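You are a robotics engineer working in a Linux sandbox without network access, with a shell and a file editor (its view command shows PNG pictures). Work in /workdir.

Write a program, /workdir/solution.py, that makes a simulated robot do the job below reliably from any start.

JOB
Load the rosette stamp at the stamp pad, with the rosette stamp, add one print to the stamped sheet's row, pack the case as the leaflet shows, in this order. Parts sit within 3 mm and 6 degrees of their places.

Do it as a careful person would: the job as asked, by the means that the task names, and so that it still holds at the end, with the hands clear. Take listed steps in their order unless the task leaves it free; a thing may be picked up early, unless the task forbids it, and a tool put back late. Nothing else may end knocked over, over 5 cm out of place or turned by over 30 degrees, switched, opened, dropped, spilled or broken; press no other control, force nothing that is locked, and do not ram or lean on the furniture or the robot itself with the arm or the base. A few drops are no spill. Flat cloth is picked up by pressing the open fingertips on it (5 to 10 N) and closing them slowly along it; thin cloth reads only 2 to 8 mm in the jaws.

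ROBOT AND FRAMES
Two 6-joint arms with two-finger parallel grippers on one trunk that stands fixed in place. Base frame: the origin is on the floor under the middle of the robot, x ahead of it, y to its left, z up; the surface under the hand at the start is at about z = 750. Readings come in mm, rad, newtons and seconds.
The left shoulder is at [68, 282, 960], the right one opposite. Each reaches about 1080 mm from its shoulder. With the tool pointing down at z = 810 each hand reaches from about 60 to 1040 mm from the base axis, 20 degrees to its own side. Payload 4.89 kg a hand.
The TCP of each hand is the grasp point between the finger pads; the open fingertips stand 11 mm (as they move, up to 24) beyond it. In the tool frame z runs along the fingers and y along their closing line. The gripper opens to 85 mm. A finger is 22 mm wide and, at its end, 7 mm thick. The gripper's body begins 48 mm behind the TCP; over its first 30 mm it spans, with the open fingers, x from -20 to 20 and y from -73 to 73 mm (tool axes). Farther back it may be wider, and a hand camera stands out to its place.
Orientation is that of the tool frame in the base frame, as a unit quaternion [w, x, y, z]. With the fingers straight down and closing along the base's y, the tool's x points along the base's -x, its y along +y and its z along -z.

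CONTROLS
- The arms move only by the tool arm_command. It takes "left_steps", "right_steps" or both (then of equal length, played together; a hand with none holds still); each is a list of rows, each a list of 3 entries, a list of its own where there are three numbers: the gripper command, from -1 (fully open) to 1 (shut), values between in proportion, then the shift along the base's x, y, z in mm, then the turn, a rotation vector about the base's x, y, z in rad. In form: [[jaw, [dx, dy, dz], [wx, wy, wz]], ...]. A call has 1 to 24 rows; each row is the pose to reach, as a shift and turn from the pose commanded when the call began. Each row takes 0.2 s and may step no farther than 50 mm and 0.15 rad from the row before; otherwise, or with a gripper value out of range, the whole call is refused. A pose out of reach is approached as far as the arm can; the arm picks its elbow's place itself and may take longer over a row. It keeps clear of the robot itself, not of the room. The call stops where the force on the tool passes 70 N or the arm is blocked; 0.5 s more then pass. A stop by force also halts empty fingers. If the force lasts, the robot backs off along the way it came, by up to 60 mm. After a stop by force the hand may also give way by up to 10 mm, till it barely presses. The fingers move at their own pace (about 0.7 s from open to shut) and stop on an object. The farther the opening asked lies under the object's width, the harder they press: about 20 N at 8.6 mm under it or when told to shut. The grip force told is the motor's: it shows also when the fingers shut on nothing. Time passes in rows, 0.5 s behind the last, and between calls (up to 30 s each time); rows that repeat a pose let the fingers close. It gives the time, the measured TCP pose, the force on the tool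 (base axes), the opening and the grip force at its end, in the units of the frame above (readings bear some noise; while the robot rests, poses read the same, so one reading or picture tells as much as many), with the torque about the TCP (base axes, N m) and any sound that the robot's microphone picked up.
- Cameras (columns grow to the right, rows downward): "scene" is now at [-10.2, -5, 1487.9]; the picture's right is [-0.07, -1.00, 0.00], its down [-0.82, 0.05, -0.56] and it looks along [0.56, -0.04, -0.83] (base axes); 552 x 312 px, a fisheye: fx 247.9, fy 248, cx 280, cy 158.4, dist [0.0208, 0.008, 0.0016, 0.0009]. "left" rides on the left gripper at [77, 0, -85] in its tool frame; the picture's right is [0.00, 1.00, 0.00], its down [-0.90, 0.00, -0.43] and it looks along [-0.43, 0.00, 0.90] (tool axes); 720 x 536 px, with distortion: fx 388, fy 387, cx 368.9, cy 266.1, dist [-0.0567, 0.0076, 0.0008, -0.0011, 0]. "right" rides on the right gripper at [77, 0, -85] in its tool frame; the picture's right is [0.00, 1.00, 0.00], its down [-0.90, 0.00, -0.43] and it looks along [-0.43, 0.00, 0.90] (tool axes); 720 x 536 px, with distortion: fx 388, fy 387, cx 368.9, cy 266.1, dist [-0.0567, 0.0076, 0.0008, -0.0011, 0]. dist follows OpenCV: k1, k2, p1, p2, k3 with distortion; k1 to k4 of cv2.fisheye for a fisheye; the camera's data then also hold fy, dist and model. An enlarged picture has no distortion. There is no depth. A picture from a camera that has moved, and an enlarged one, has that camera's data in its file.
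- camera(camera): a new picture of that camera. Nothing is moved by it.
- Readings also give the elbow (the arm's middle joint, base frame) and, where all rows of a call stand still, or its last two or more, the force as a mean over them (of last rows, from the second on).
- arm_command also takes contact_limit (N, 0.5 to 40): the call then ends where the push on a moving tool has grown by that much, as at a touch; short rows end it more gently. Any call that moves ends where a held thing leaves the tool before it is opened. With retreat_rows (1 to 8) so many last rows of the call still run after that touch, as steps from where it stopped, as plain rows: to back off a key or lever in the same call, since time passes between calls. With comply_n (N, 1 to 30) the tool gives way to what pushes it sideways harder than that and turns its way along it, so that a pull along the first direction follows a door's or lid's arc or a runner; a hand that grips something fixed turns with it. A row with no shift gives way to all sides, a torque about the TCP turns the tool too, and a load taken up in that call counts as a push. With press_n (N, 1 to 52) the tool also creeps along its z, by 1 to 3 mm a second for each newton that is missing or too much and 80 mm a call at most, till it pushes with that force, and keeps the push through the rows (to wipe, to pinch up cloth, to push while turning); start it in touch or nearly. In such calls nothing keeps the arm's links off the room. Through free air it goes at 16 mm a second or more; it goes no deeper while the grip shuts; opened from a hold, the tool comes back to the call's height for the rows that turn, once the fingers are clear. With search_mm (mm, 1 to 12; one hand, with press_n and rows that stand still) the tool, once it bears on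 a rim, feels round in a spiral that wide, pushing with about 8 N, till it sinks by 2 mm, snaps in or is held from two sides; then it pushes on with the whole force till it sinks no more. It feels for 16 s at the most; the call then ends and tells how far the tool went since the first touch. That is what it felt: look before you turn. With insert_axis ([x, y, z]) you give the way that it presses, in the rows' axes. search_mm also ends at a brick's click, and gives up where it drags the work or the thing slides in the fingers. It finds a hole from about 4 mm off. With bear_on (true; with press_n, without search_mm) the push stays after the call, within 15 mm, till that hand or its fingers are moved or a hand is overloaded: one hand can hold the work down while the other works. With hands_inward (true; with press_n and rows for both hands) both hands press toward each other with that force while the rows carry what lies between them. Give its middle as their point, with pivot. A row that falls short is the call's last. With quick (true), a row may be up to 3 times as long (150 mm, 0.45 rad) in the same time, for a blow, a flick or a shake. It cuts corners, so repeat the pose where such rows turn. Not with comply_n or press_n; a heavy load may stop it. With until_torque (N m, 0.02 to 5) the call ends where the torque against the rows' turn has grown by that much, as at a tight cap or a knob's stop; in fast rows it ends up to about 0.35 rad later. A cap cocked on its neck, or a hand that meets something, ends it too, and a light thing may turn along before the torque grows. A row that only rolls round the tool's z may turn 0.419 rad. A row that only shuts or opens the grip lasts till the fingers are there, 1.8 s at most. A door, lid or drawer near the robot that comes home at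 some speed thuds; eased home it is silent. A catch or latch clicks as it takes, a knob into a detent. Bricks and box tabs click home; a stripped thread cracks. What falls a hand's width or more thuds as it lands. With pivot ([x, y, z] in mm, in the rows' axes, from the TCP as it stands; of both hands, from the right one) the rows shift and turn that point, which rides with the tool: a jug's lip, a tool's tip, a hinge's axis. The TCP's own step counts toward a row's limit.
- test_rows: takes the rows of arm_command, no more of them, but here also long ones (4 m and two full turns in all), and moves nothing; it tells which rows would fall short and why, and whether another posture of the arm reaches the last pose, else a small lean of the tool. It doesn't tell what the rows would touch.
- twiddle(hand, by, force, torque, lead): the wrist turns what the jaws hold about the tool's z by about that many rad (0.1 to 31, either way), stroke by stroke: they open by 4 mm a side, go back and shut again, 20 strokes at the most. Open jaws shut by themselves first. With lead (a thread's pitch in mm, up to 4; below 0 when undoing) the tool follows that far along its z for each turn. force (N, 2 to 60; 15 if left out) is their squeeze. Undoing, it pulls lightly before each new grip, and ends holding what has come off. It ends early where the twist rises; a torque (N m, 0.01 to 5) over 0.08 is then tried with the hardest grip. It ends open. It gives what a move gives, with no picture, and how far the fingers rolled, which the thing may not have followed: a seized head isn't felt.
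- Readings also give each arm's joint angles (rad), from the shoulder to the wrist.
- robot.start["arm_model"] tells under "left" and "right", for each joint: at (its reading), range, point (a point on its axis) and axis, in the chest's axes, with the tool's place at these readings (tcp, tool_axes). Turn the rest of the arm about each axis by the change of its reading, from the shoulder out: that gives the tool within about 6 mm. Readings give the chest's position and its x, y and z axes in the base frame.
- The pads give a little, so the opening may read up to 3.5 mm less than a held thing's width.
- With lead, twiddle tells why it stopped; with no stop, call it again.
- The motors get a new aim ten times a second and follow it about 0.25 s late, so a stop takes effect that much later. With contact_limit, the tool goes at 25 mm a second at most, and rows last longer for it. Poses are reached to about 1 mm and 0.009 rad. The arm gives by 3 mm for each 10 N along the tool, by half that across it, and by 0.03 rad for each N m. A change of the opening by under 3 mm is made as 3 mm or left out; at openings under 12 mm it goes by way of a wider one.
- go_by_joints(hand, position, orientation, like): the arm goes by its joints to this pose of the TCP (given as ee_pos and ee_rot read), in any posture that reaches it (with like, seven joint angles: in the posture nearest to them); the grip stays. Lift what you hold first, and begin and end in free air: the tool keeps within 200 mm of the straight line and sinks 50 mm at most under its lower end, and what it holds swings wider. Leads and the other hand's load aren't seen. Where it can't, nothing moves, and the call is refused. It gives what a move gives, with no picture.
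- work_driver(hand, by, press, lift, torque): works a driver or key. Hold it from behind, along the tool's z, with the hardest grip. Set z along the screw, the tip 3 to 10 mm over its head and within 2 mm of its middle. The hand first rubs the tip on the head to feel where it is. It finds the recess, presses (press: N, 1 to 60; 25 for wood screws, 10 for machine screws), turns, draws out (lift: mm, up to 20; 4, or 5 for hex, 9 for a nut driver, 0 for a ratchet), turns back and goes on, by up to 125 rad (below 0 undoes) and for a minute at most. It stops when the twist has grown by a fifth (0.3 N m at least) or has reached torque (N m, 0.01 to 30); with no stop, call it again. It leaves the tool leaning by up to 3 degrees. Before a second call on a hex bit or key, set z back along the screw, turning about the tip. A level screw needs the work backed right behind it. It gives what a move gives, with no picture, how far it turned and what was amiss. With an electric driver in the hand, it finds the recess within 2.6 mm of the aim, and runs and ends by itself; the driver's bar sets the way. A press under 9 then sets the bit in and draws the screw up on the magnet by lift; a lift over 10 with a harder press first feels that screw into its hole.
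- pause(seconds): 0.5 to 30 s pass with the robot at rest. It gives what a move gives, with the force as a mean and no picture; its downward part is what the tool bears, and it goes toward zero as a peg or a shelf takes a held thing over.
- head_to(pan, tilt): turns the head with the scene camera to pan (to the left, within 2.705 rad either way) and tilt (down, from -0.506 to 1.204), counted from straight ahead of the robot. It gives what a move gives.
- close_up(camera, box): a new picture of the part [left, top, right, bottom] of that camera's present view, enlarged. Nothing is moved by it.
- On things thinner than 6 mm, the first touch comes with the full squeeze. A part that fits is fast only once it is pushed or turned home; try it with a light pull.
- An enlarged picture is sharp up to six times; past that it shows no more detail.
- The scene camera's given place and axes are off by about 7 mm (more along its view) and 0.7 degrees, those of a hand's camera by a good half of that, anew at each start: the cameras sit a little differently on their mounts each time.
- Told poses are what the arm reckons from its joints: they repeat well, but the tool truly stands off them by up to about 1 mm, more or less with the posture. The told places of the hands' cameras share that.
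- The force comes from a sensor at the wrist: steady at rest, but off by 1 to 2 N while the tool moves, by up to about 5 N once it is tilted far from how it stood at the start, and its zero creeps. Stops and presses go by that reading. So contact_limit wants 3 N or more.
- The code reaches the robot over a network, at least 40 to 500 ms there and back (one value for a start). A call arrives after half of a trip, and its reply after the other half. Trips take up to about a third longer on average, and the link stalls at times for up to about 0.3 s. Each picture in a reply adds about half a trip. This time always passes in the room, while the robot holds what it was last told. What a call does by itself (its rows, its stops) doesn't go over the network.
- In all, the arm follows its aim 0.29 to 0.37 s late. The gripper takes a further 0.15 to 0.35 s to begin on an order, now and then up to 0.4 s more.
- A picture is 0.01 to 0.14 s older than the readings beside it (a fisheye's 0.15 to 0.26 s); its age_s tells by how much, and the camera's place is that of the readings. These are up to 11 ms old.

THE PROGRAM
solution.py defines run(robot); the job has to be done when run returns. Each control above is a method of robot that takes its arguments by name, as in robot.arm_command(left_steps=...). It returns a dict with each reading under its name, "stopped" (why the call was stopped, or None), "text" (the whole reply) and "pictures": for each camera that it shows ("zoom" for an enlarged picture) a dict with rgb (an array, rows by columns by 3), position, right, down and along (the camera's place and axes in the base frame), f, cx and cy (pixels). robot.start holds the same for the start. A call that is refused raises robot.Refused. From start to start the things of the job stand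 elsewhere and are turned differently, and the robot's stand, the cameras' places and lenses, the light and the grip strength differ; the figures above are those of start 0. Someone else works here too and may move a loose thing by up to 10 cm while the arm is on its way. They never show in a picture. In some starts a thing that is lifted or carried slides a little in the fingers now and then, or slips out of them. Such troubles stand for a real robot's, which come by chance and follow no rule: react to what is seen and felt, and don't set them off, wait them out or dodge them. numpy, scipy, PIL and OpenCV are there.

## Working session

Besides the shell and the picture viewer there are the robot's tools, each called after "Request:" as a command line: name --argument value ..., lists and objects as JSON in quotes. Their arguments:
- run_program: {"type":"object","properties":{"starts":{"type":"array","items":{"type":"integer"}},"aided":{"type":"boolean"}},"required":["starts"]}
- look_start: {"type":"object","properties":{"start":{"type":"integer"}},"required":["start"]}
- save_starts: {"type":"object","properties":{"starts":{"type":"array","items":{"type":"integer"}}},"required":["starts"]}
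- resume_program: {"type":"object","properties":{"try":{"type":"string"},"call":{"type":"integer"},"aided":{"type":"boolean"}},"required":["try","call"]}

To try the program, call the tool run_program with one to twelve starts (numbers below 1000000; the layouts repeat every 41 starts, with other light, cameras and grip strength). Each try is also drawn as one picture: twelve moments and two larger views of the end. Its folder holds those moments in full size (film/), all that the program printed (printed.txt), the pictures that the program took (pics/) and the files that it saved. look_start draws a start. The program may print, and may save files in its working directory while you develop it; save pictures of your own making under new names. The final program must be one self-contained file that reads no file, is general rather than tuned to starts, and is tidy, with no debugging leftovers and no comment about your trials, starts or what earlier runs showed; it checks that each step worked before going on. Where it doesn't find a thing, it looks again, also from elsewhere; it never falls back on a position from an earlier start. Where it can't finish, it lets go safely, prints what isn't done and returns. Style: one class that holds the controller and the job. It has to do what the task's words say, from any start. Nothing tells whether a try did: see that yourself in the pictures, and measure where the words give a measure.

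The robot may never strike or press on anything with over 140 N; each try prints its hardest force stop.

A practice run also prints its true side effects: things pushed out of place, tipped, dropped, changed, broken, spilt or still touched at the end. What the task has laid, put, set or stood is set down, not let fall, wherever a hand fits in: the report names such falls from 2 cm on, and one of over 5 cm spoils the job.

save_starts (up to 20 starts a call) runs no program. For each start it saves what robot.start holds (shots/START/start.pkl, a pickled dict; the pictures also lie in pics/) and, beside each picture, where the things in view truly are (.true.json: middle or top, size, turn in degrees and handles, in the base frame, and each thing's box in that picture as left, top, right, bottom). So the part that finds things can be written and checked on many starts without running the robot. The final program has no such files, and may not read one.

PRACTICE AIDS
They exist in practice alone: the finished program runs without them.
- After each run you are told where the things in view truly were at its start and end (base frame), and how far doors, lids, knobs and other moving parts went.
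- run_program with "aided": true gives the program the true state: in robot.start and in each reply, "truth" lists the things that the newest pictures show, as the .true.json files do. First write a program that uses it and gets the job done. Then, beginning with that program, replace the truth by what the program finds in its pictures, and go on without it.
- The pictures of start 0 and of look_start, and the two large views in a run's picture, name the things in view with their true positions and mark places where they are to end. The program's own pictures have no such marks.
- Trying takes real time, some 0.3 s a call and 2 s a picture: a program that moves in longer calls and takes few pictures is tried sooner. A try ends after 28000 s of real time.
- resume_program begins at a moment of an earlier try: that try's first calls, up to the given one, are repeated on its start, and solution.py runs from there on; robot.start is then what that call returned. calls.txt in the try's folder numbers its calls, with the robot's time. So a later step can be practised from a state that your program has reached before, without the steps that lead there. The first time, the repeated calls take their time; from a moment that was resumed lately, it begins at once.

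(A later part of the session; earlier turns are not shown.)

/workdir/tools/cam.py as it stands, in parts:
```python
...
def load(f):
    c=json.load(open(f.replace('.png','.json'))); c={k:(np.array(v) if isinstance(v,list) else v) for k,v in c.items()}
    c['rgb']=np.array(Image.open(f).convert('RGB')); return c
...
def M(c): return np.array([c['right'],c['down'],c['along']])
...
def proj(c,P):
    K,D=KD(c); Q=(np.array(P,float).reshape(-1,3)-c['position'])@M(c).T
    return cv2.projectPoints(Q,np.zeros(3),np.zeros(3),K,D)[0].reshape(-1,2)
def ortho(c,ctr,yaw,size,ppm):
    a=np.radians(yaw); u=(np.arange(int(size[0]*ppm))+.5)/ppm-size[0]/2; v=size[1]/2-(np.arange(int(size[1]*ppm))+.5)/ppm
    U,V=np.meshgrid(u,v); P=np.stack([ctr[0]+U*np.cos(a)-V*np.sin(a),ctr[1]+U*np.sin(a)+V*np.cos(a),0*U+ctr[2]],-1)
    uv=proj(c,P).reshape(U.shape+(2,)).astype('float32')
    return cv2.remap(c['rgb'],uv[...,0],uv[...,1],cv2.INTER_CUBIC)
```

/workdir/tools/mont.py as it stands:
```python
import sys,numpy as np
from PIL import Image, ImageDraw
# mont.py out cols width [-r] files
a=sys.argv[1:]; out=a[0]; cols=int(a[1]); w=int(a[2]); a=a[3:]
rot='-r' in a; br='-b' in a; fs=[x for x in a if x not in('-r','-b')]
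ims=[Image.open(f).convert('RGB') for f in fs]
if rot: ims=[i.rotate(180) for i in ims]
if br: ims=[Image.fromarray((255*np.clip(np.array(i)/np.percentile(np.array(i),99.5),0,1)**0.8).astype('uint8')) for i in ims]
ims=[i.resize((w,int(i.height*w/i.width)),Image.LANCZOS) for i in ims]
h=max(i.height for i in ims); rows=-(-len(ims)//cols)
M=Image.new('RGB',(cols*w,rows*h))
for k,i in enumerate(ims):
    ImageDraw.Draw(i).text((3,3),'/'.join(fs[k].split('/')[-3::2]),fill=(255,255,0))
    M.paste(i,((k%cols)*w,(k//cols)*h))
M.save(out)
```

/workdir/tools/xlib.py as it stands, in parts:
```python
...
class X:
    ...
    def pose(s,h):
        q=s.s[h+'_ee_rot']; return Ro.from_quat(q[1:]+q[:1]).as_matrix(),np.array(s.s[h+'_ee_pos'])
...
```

```bash
cd /workdir/runs/010_start0/pics; ls *.png | tr '\n' ' '; python3 /workdir/tools/mont.py /workdir/pics/a.png 3 640 -r -b $(ls *zoom.png)
```

```text
000_left.png 000_right.png 000_scene.png 005_left.png 006_zoom.png 010_left.png 011_zoom.png 014_left.png 016_zoom.png 019_left.png 020_zoom.png 024_left.png 025_zoom.png 028_left.png 029_zoom.png 033_left.png 034_zoom.png 038_zoom.png 041_zoom.png 045_left.png 046_zoom.png 050_left.png 051_zoom.png 055_left.png 056_zoom.png 
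```

View /workdir/pics/a.png

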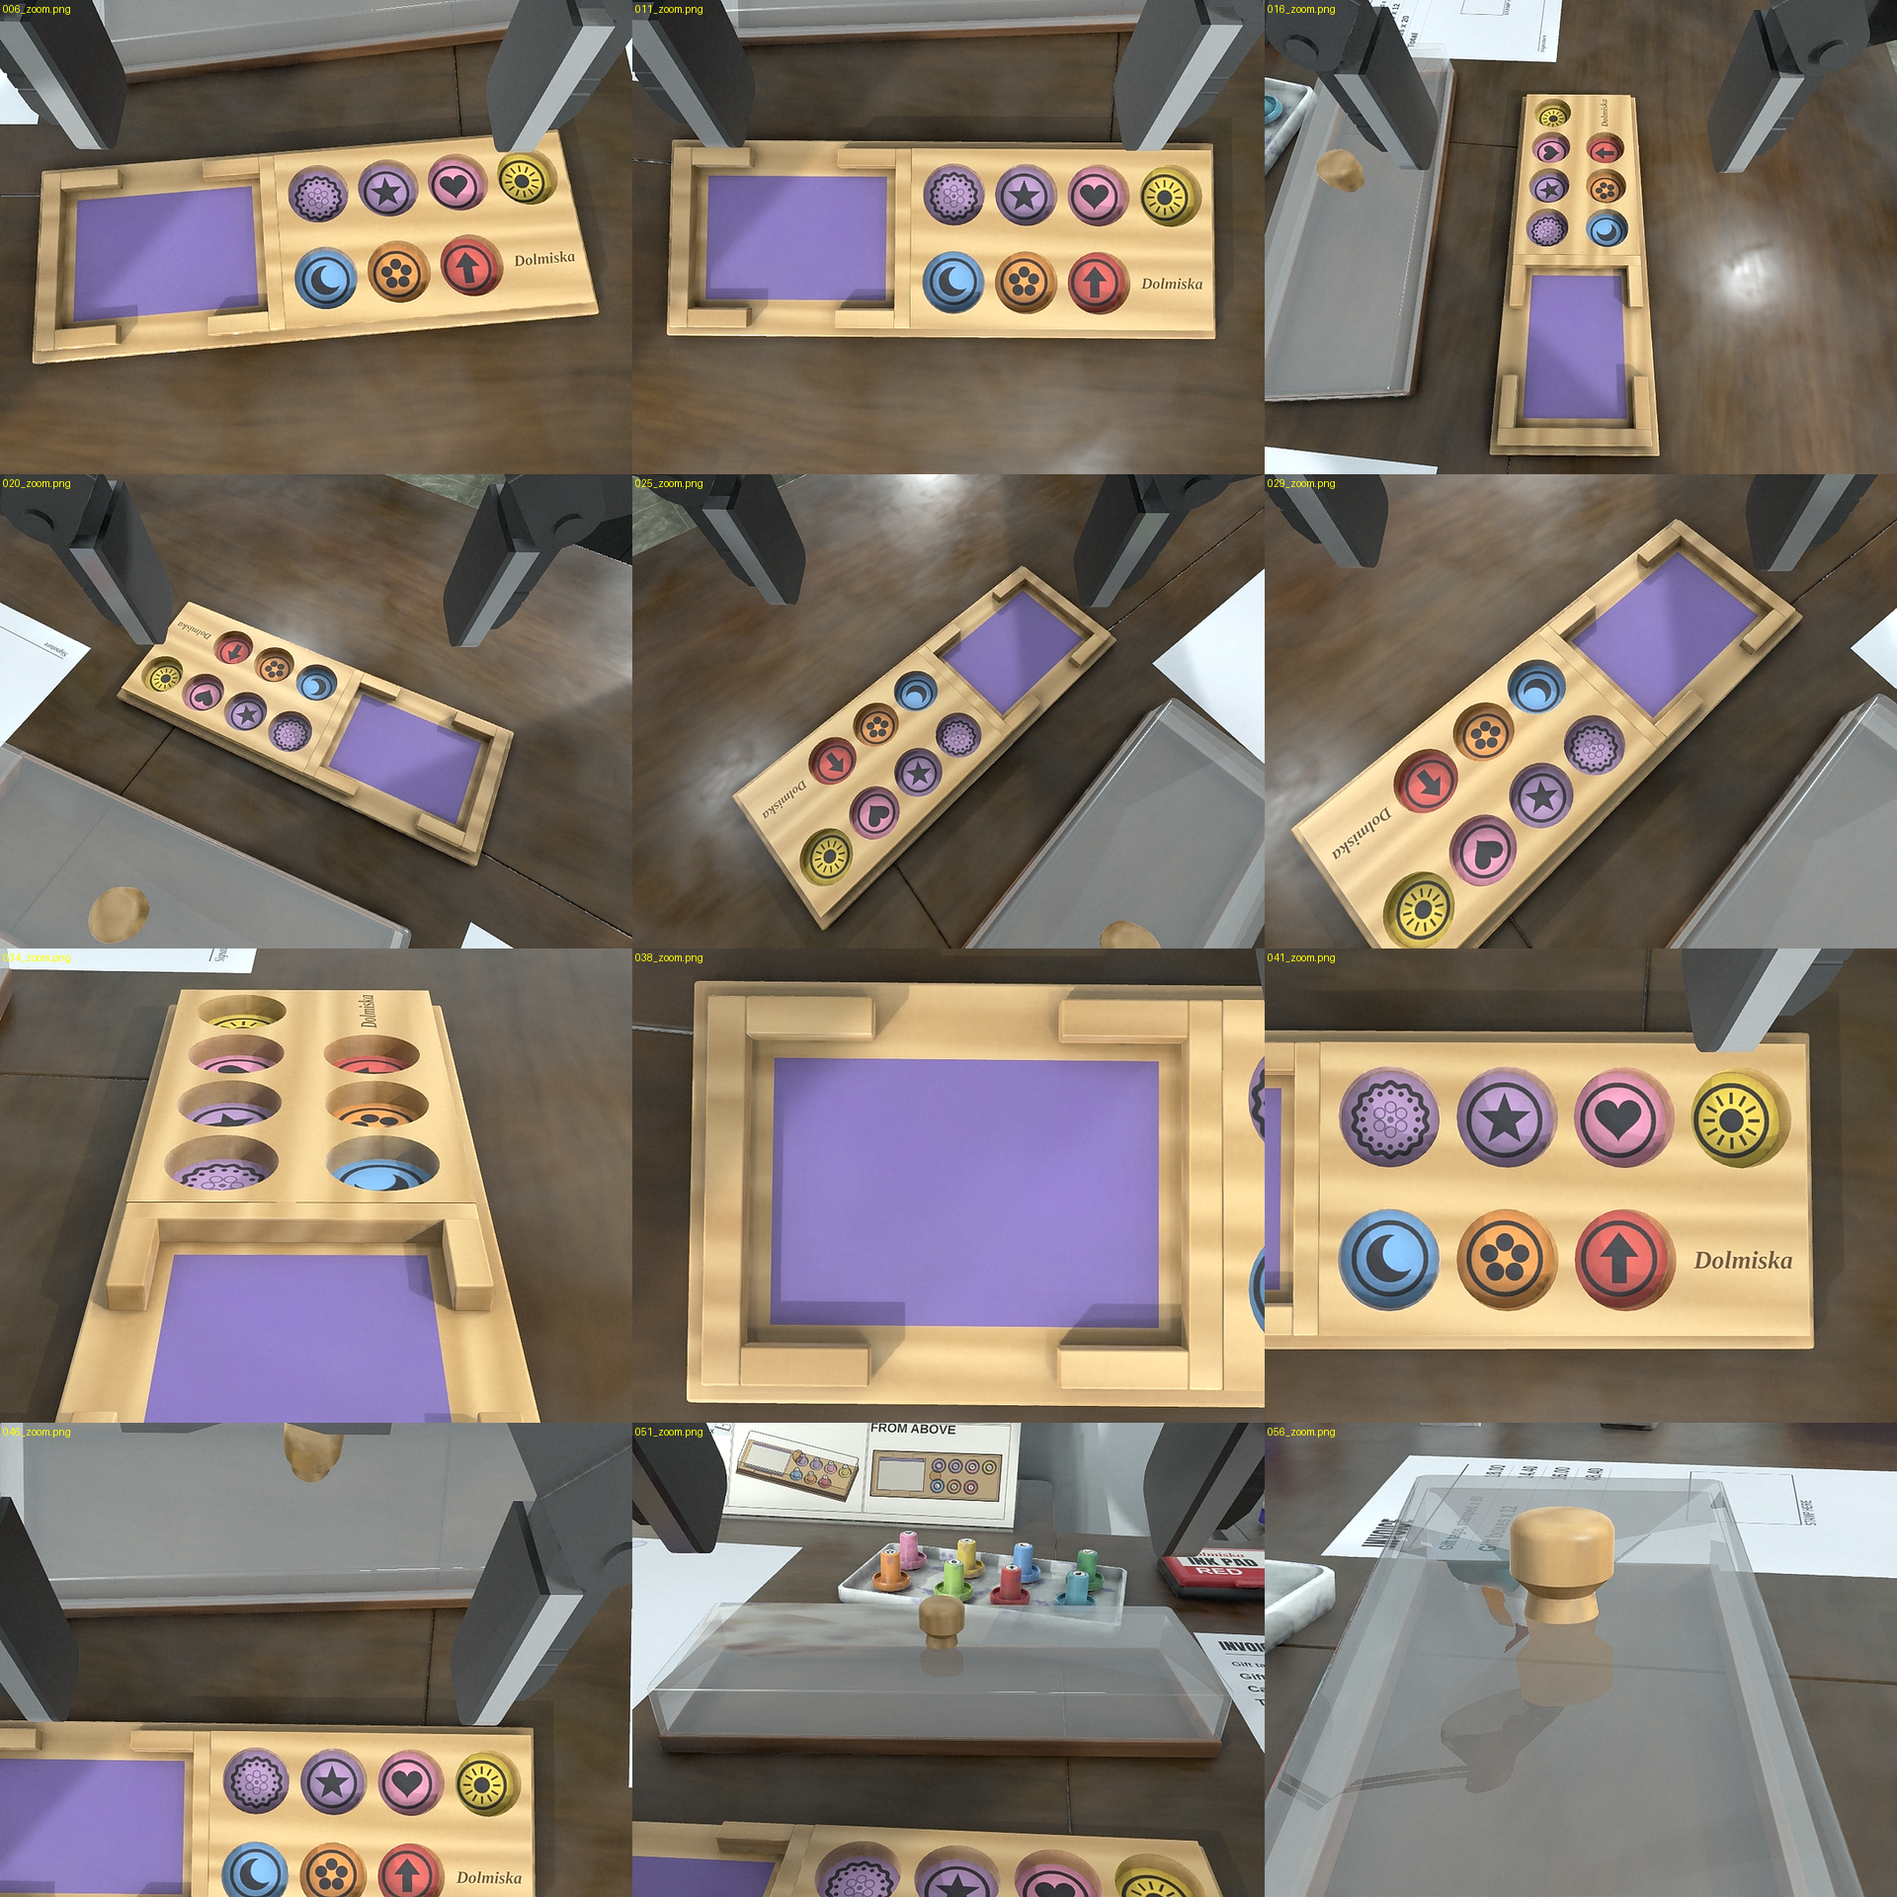

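```bash
cd /workdir; cat > tools/grid.py <<'E'
from cam import *
def gridded(c,ctr,yaw,size,ppm,step=10):
    im=ortho(c,ctr,yaw,size,ppm); im=(255*np.clip(im/np.percentile(im,99.5),0,1)**.8).astype('uint8')
    for x in np.arange(-300,300,step):
        u=int(round((x+size[0]/2)*ppm-.5)); v=int(round((size[1]/2-x)*ppm-.5))
        cv2.line(im,(u,0),(u,12),(0,255,0),1); cv2.putText(im,str(x),(u-8,24),0,.33,(0,255,0))
        cv2.line(im,(0,v),(12,v),(0,255,0),1); cv2.putText(im,str(x),(14,v+3),0,.33,(0,255,0))
    return im
E
cd tools; python3 -c "
from grid import *
c=load('../runs/010_start0/pics/011_zoom.png')
a=gridded(c,[561,-235,755],-85,(280,110),6); b=gridded(c,[561,-235,763],-85,(280,110),6)
Image.fromarray(np.vstack([a,b])).save('../pics/a.png')
"
```

```text
(no output)
```

View /workdir/pics/a.png

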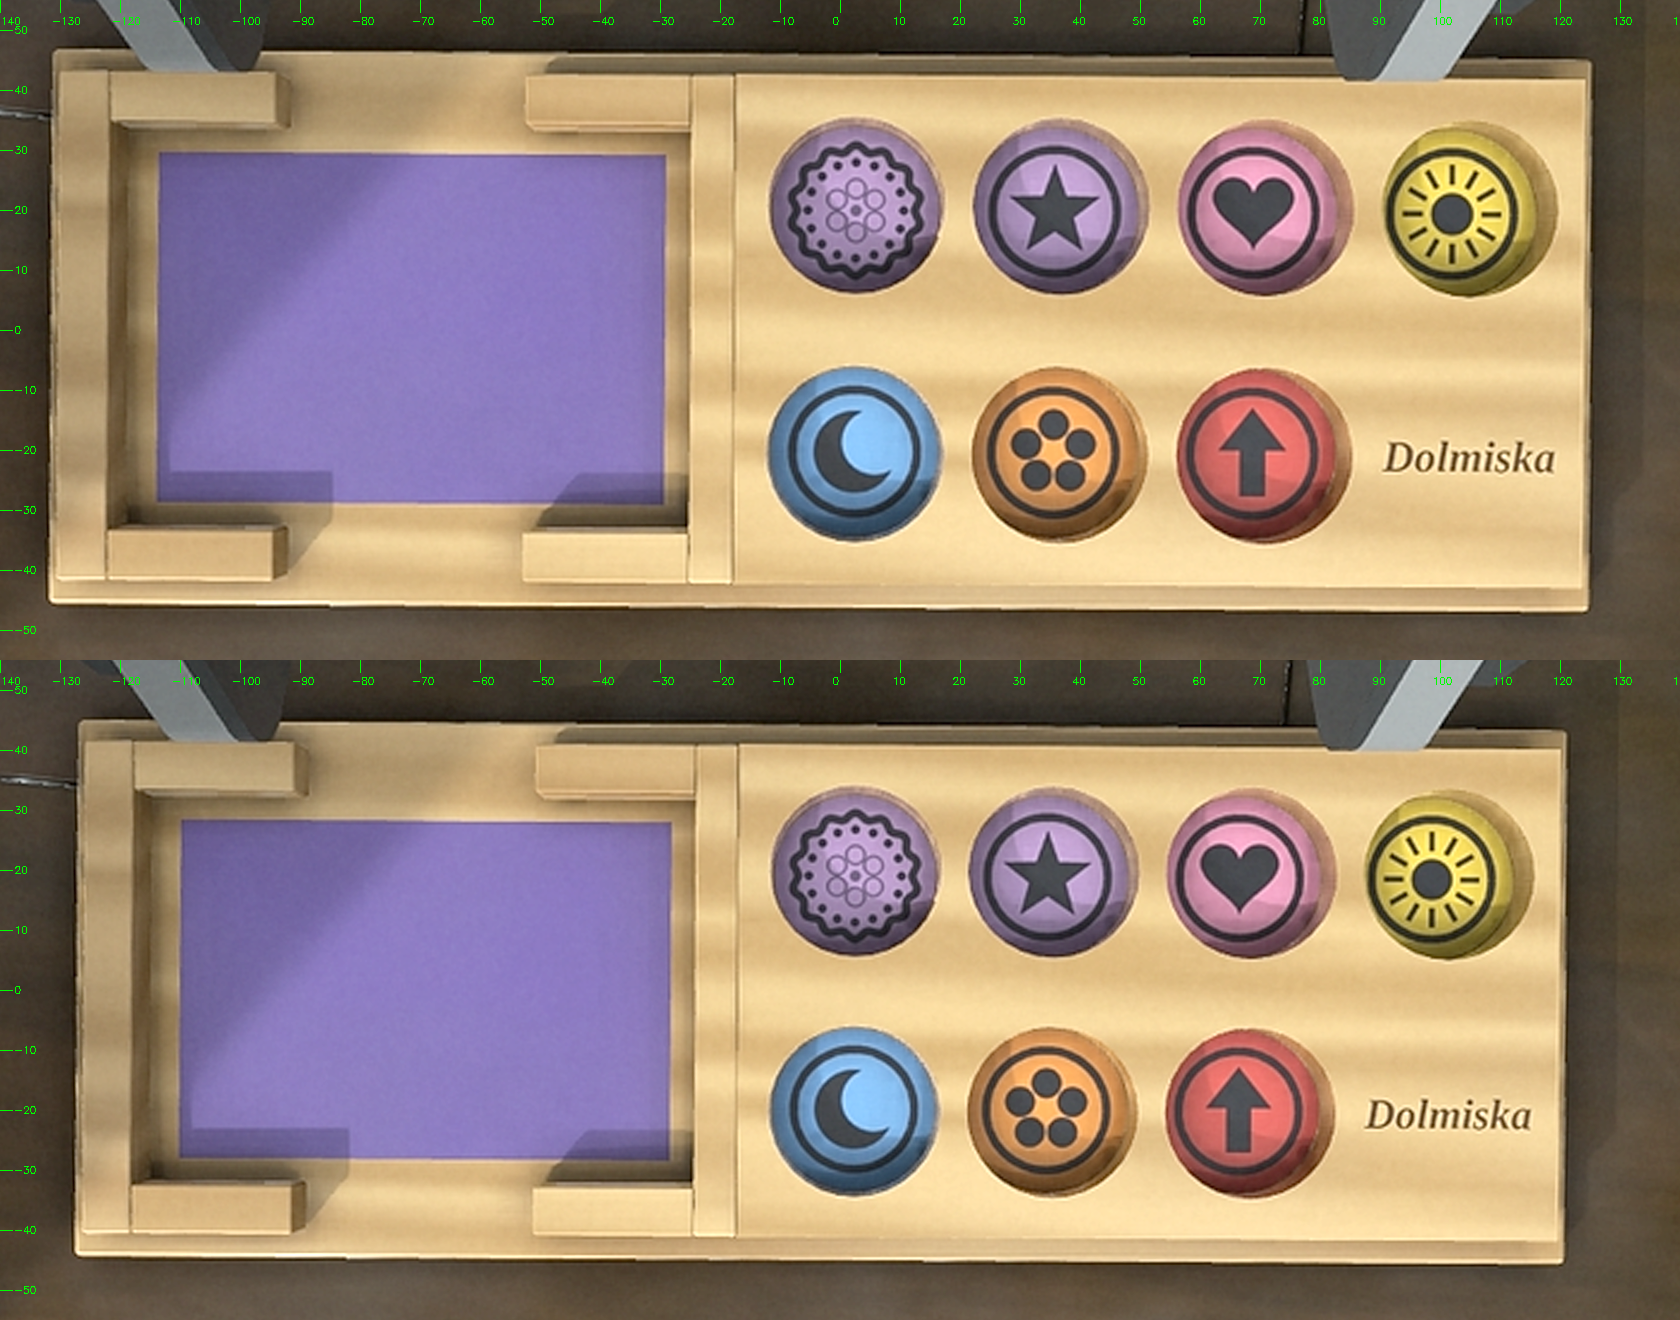

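```bash
cd /workdir; cat > tools/ba.py <<'E'
from cam import *
from scipy.spatial.transform import Rotation as Ro
from scipy.optimize import least_squares
from scipy.ndimage import map_coordinates, gaussian_filter1d
def line(a,b,n): 
    t=(np.arange(n)+.5)/n; a=np.array(a,float); b=np.array(b,float)
    return a+(b-a)*t[:,None], np.tile((b-a)/np.linalg.norm(b-a),(n,1))
def rect(cx,cy,l,w,z,n=20):
    c=[(cx-l/2,cy-w/2,z),(cx+l/2,cy-w/2,z),(cx+l/2,cy+w/2,z),(cx-l/2,cy+w/2,z)]
    o=[line(c[i],c[(i+1)%4],n) for i in range(4)]
    return np.vstack([a for a,b in o]),np.vstack([b for a,b in o])
def circ(cx,cy,r,z,n=36):
    a=np.arange(n)*2*np.pi/n
    return np.c_[cx+r*np.cos(a),cy+r*np.sin(a),0*a+z],np.c_[-np.sin(a),np.cos(a),0*a]
def measure(c,uv,n,sign,k):
    s=np.arange(-k-2,k+2.01,.25); t=np.c_[-n[:,1],n[:,0]]
    prof=0
    for o in(-1,0,1):
        q=uv[:,None]+s[None,:,None]*n[:,None]+o*t[:,None]
        prof=prof+cv2.remap(c['rgb'].astype('float32'),q[...,0].astype('float32'),q[...,1].astype('float32'),cv2.INTER_CUBIC)/3
    g=gaussian_filter1d(prof,2.5,axis=1,order=1)*4
    sc=np.where(np.any(sign!=0,1)[:,None],np.einsum('nsk,nk->ns',g,sign),np.linalg.norm(g,axis=2))
    w=sc*np.exp(-.5*(s/k)**2); w[:,:8]=0; w[:,-8:]=0
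    i=np.argmax(w,1).clip(1,len(s)-2); r=np.arange(len(i))
    a,b,d=sc[r,i-1],sc[r,i],sc[r,i+1]
    off=s[i]+.25*np.clip(.5*(a-d)/np.minimum(a-2*b+d,-1e-6),-2,2)
    return off,b
def corr(c,x):
    c=dict(c); m=M(c); c['position']=c['position']+x[3:6]@m; m=Ro.from_rotvec(x[:3]/1000).as_matrix().T@m
    c['right'],c['down'],c['along']=m
    if len(x)>6: c['f']=c['f']*(1+x[6]/1000); c['fy']=c.get('fy',c['f']/(1+x[6]/1000))*(1+x[6]/1000)
    return c
def Rz(a): return Ro.from_rotvec([0,0,np.radians(a)]).as_matrix()
G0=dict(lx=-68.2,ly=0,ll=84,lw=58,zf=5,x0=5.8,pitch=33,wy=20,ro=11.2,ri=10.0,rw=14.2,zt=13,zb=5)
def case(g,cl):
    o=[]
    P,T=rect(g['lx'],g['ly'],g['ll'],g['lw'],g['zf']); 
    X=P+(cl-P)*((13-P[:,2])/(cl[2]-P[:,2]))[:,None]; ok=(abs(X[:,0]+68.2)<46)&(abs(X[:,1])<31.5)
    o.append((P,T,[.7,.3,-.6],ok))
    for k in range(7):
        x=g['x0']+g['pitch']*(k%4); y=g['wy']*(1 if k<4 else -1)
        if k:
            for r,s in((g['ro'],1),(g['ri'],-1)):
                P,T=circ(x,y,r,g['zf']); X=P+(cl-P)*((13-P[:,2])/(cl[2]-P[:,2]))[:,None]
                o.append((P,T,[.58*s]*3,np.hypot(X[:,0]-x,X[:,1]-y)<12.5))
        P,T=circ(x,y,g['rw'],g['zt']); N=np.c_[T[:,1],-T[:,0]]
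        v=cl-P; o.append((P,T,[0,0,0],(np.sum(N*v[:,:2],1)/v[:,2]>-.02)&(k in(0,1,2,4,6))))
    P,T=rect(0,0,256,92,g['zb'],30); N=np.c_[T[:,1],-T[:,0]]; v=cl-P; e=np.sum(N*v[:,:2],1)/v[:,2]
    o.append((P,T,[-.7,-.6,-.3],(e<0)&(e>-.5)))
    return [np.concatenate([np.broadcast_to(a[i],(len(a[0]),3)) if i<3 else a[i] for a in o]) for i in range(4)]
def obs(c,pose,g,k,model=case):
    R=Rz(pose[2]); t=np.array([pose[0],pose[1],750]); cl=R.T@(c['position']-t)
    P,T,S,ok=model(g,cl); W=P@R.T+t; uv=proj(c,W); d=proj(c,W+.1*T@R.T)-uv; d/=np.linalg.norm(d,axis=1)[:,None]
    n=np.c_[-d[:,1],d[:,0]]
    off,st=measure(c,uv,n,S,k); ok=ok&(st>3)&(uv>8).all(1)&(uv<[712,528]).all(1)
    return ok,uv+off[:,None]*n,n,cl
def res(c,pose,g,o,model=case):
    ok,q,n,cl=o; R=Rz(pose[2]); P=model(g,cl)[0]; return np.sum((proj(c,P[ok]@R.T+[pose[0],pose[1],750])-q[ok])*n[ok],1)
if __name__=='__main__':
    import glob
    fs=sorted(glob.glob('../runs/010_start0/pics/0[0-4]*.png'))[3:-2]
    cs=[load(f) for f in fs]; pose=np.array([561,-235,-85.3]); g=dict(G0); X=np.zeros((len(cs),6)); X[:,3]=0
    for i,c in enumerate(cs):
        for k in(14,14,8,4,2):
            if c['f']>900:k*=2
            o=obs(corr(c,X[i]),pose,g,k)
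            X[i]=least_squares(lambda x:np.r_[res(corr(c,x),pose,g,o),x*(.5 if k>4 else .02)],X[i],loss='cauchy',f_scale=k/6).x
        r=res(corr(c,X[i]),pose,g,o); print(fs[i][-12:],X[i],len(r),np.median(abs(r)).round(2))
    for it in range(2):
        O=[obs(corr(c,x),pose,g,2) for c,x in zip(cs,X)]; ks=list(g)
        def f(v):
            gg=dict(zip(ks,v[:len(ks)])); gg['zb']=5; XX=v[len(ks):].reshape(-1,6)
            return np.concatenate([res(corr(c,x),pose,gg,o) for c,x,o in zip(cs,XX,O)]+[XX.ravel()*.02])
        v=least_squares(f,np.r_[list(g.values()),X.ravel()],loss='cauchy',f_scale=.3,max_nfev=12).x
        g=dict(zip(ks,v[:len(ks)])); X=v[len(ks):].reshape(-1,6); print({k:round(float(x),2) for k,x in g.items()})
    print(X)
    import pickle; pickle.dump((fs,O,g,X),open('ba.pkl','wb'))
E
cd tools; time python3 ba.py
```

```text
005_left.png [ 3.12 -6.08 -1.76 -1.43  0.79 -0.1 ] 534 0.28
006_zoom.png [ 3.7  -4.39 -1.95 -1.96  0.83 -0.07] 535 0.33
010_left.png [ 1.91 -5.41 -0.82 -1.74  0.78  0.05] 598 0.31
011_zoom.png [ 2.45 -5.04 -0.71 -1.97  0.77  0.15] 598 0.39
014_left.png [-2.32 -5.08 -1.83 -2.46  0.41  0.43] 500 0.24
016_zoom.png [-1.43 -6.69 -2.45 -2.15  0.56  0.42] 501 0.22
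019_left.png [ 1.61 -4.65  1.38 -1.77  2.22  0.44] 452 0.22
020_zoom.png [ 1.41 -6.23  1.03 -1.4   2.11  0.53] 452 0.21
024_left.png [ 0.49 -4.96 -0.57 -0.77  1.76  0.77] 603 0.24
025_zoom.png [ 0.19 -5.33 -0.23 -0.68  1.57  0.77] 603 0.25
028_left.png [ 0.04 -4.5  -0.51 -1.07  1.37  0.66] 603 0.27
029_zoom.png [ 3.8  -5.79 -1.35 -0.81  2.22  0.63] 591 0.31
033_left.png [-24.6    3.08   1.84  -4.68  -6.59  -2.98] 313 0.59
034_zoom.png [-0.91 -8.63 -4.71 -1.76  0.14 -0.41] 302 0.29
038_zoom.png [-2.75 -2.1  -0.66 -2.09 -0.24  1.18] 148 0.16
041_zoom.png [-1.3   9.74 -0.16 -5.41 -0.34 -0.62] 553 0.69
{'lx': -67.95, 'ly': 0.02, 'll': 83.97, 'lw': 57.95, 'zf': 5.77, 'x0': 5.59, 'pitch': 33.02, 'wy': 20.0, 'ro': 10.98, 'ri': 9.57, 'rw': 14.18, 'zt': 12.83, 'zb': 5.0}
{'lx': -67.97, 'ly': 0.01, 'll': 83.95, 'lw': 57.95, 'zf': 5.8, 'x0': 5.57, 'pitch': 33.01, 'wy': 20.0, 'ro': 10.97, 'ri': 9.57, 'rw': 14.17, 'zt': 12.68, 'zb': 5.0}
[[  2.73  -5.71  -0.87  -1.38   0.76   0.2 ]
 [  2.86  -4.99  -0.93  -1.62   0.64   0.09]
 [  1.75  -4.49  -0.59  -1.85   0.75   0.35]
 [  2.13  -4.01  -0.55  -2.08   0.69   0.39]
 [ -2.57  -5.05  -1.63  -2.47   0.24   0.53]
 [ -2.29  -6.47  -2.07  -2.21   0.24   0.54]
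 [  1.06  -4.42  -0.1   -1.97   2.13   0.72]
 [  0.57  -5.51  -0.36  -1.74   1.94   0.76]
 [ -0.18  -5.01  -1.45  -0.82   1.73   0.9 ]
 [ -0.53  -5.34  -1.36  -0.74   1.52   0.85]
 [ -0.6   -4.56  -1.33  -1.12   1.34   0.79]
 [  1.95  -6.38  -2.23  -0.73   1.86   0.87]
 [-24.2    3.05   1.93  -4.68  -6.09  -2.47]
 [ -2.32  -8.49  -4.41  -1.81   0.14   0.12]
 [ -2.58  -1.94  -0.8   -2.33  -0.17   0.53]
 [ -1.53   6.27   0.12  -4.47  -0.39  -0.08]]
real	0m42.688s
user	0m45.419s
sys	0m0.534s
```

```bash
cd /workdir
cat > tools/col.py <<'E'
from cam import *
import collections
D=collections.defaultdict(list)
for s in range(44):
  for h in('left','right'):
    c=load(f'../shots/{s}/pics/000_{h}.png'); T=json.load(open(f'../shots/{s}/pics/000_{h}.true.json'))['things']
    im=c['rgb'].astype(float)
    for t in T:
        if 'box' not in t: continue
        n=t['name']; p=np.array(t['centre'])
        if n=='stamp case': a=np.radians(t['yaw']); p=p+[50*np.cos(a),50*np.sin(a),7]
        if n=='clear hood': a=np.radians(t['yaw']); p=p+[50*np.cos(a),50*np.sin(a),8]
        u,v=proj(c,p)[0].round().astype(int)
        if not(10<u<710 and 10<v<325 or (260<u<500 and 10<v<480)): continue
        r=8 if n.endswith(' stamp') else 3
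        q=im[v-r:v+r+1,u-r:u+r+1].reshape(-1,3)
        if n.endswith(' stamp'):
            ch=q.max(1)-q.min(1); q=q[ch>=np.percentile(ch,60)]
        D[n].append(np.median(q,0))
    D['desk'].append(np.median(im[:200].reshape(-1,3),0))
for n,v in D.items():
    v=np.array(v)
    if len(v)<5: continue
    L=np.log(v+3); a=L[:,0]-L[:,1]; b=L[:,2]-L[:,1]
    hsv=cv2.cvtColor((v/255).astype('float32')[None],cv2.COLOR_RGB2HSV)[0]
    print(f'{n:20s}',len(v),'med',np.median(v,0),'V',np.percentile(v.max(1),[0,50,100]),'r/g',np.percentile(a,[2,50,98]),'b/g',np.percentile(b,[2,50,98]),'H',np.percentile(hsv[:,0],[2,50,98]).round())
E
cd tools; python3 col.py; df -h /workdir | tail -1
```

```text
stamp pad            38 med [172.5 175.  168. ] V [136. 175. 234.] r/g [-0.06  0.    0.1 ] b/g [-0.12 -0.04  0.  ] H [ 24.  60. 183.]
stamped sheet        44 med [141.5 149.  152. ] V [103. 153. 220.] r/g [-0.12 -0.03  0.03] b/g [-0.04  0.03  0.1 ] H [ 17. 204. 243.]
stamp pad lid        38 med [172.5 175.  167.5] V [136.  175.5 234. ] r/g [-0.06  0.    0.1 ] b/g [-0.12 -0.04  0.  ] H [ 24.  60. 183.]
star stamp           37 med [126.   97.  137.5] V [ 87.  137.5 187.5] r/g [0.14 0.23 0.34] b/g [0.22 0.33 0.38] H [262. 282. 314.]
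desk                 88 med [51.  40.5 29. ] V [33. 51. 80.] r/g [-0.03  0.22  0.33] b/g [-0.41 -0.28 -0.04] H [25. 30. 82.]
stamp case           38 med [140.  111.5  71.5] V [101. 140. 176.] r/g [0.14 0.24 0.31] b/g [-0.51 -0.44 -0.33] H [30. 34. 41.]
sun stamp            42 med [108.75  91.5   37.  ] V [ 71.   108.75 178.  ] r/g [0.09 0.17 0.23] b/g [-0.99 -0.87 -0.76] H [42. 45. 52.]
moon stamp           43 med [ 51.  77. 104.] V [ 69.  104.  166.5] r/g [-0.5  -0.39 -0.32] b/g [0.24 0.31 0.38] H [208. 212. 214.]
arrow stamp          43 med [101.5  40.   41.5] V [ 61.  101.5 151.5] r/g [0.81 0.92 1.  ] b/g [-0.11  0.    0.11] H [  0.   3. 359.]
clear hood           43 med [71. 68. 67.] V [44. 71. 98.] r/g [-0.05  0.03  0.09] b/g [-0.11 -0.05  0.03] H [  0.  35. 245.]
invoice              34 med [164.5 168.  169. ] V [120.  171.5 243. ] r/g [-0.08 -0.02  0.05] b/g [-0.05  0.02  0.07] H [ 19. 210. 305.]
drop stamp           42 med [ 64.25 111.5  122.  ] V [ 70.  122.  187.5] r/g [-0.63 -0.52 -0.45] b/g [0.02 0.1  0.16] H [184. 192. 197.]
tick stamp           20 med [49.  85.5 58. ] V [ 60.   85.5 120. ] r/g [-0.68 -0.55 -0.46] b/g [-0.45 -0.39 -0.31] H [124. 133. 146.]
leaf stamp           43 med [73. 96. 44.] V [ 64.   96.  158.5] r/g [-0.33 -0.25 -0.18] b/g [-0.86 -0.76 -0.66] H [78. 85. 94.]
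rosette stamp        35 med [119.  92. 129.] V [ 94.  132.  196.5] r/g [0.15 0.23 0.34] b/g [0.24 0.32 0.38] H [263. 281. 314.]
heart stamp          36 med [99.5  60.25 73.5 ] V [ 76.5  99.5 186. ] r/g [0.4  0.49 0.57] b/g [0.14 0.21 0.29] H [321. 338. 348.]
flower stamp         43 med [108.  65.  33.] V [ 76. 108. 183.] r/g [0.4  0.49 0.57] b/g [-0.72 -0.6  -0.49] H [23. 25. 28.]
picture stamp tray   30 med [83.5 87.  87.5] V [ 59.   90.5 144. ] r/g [-0.15 -0.03  0.03] b/g [-0.08 -0.01  0.11] H [ 29. 158. 263.]
/dev/vda        252G  1.7G   80G   2% /
```

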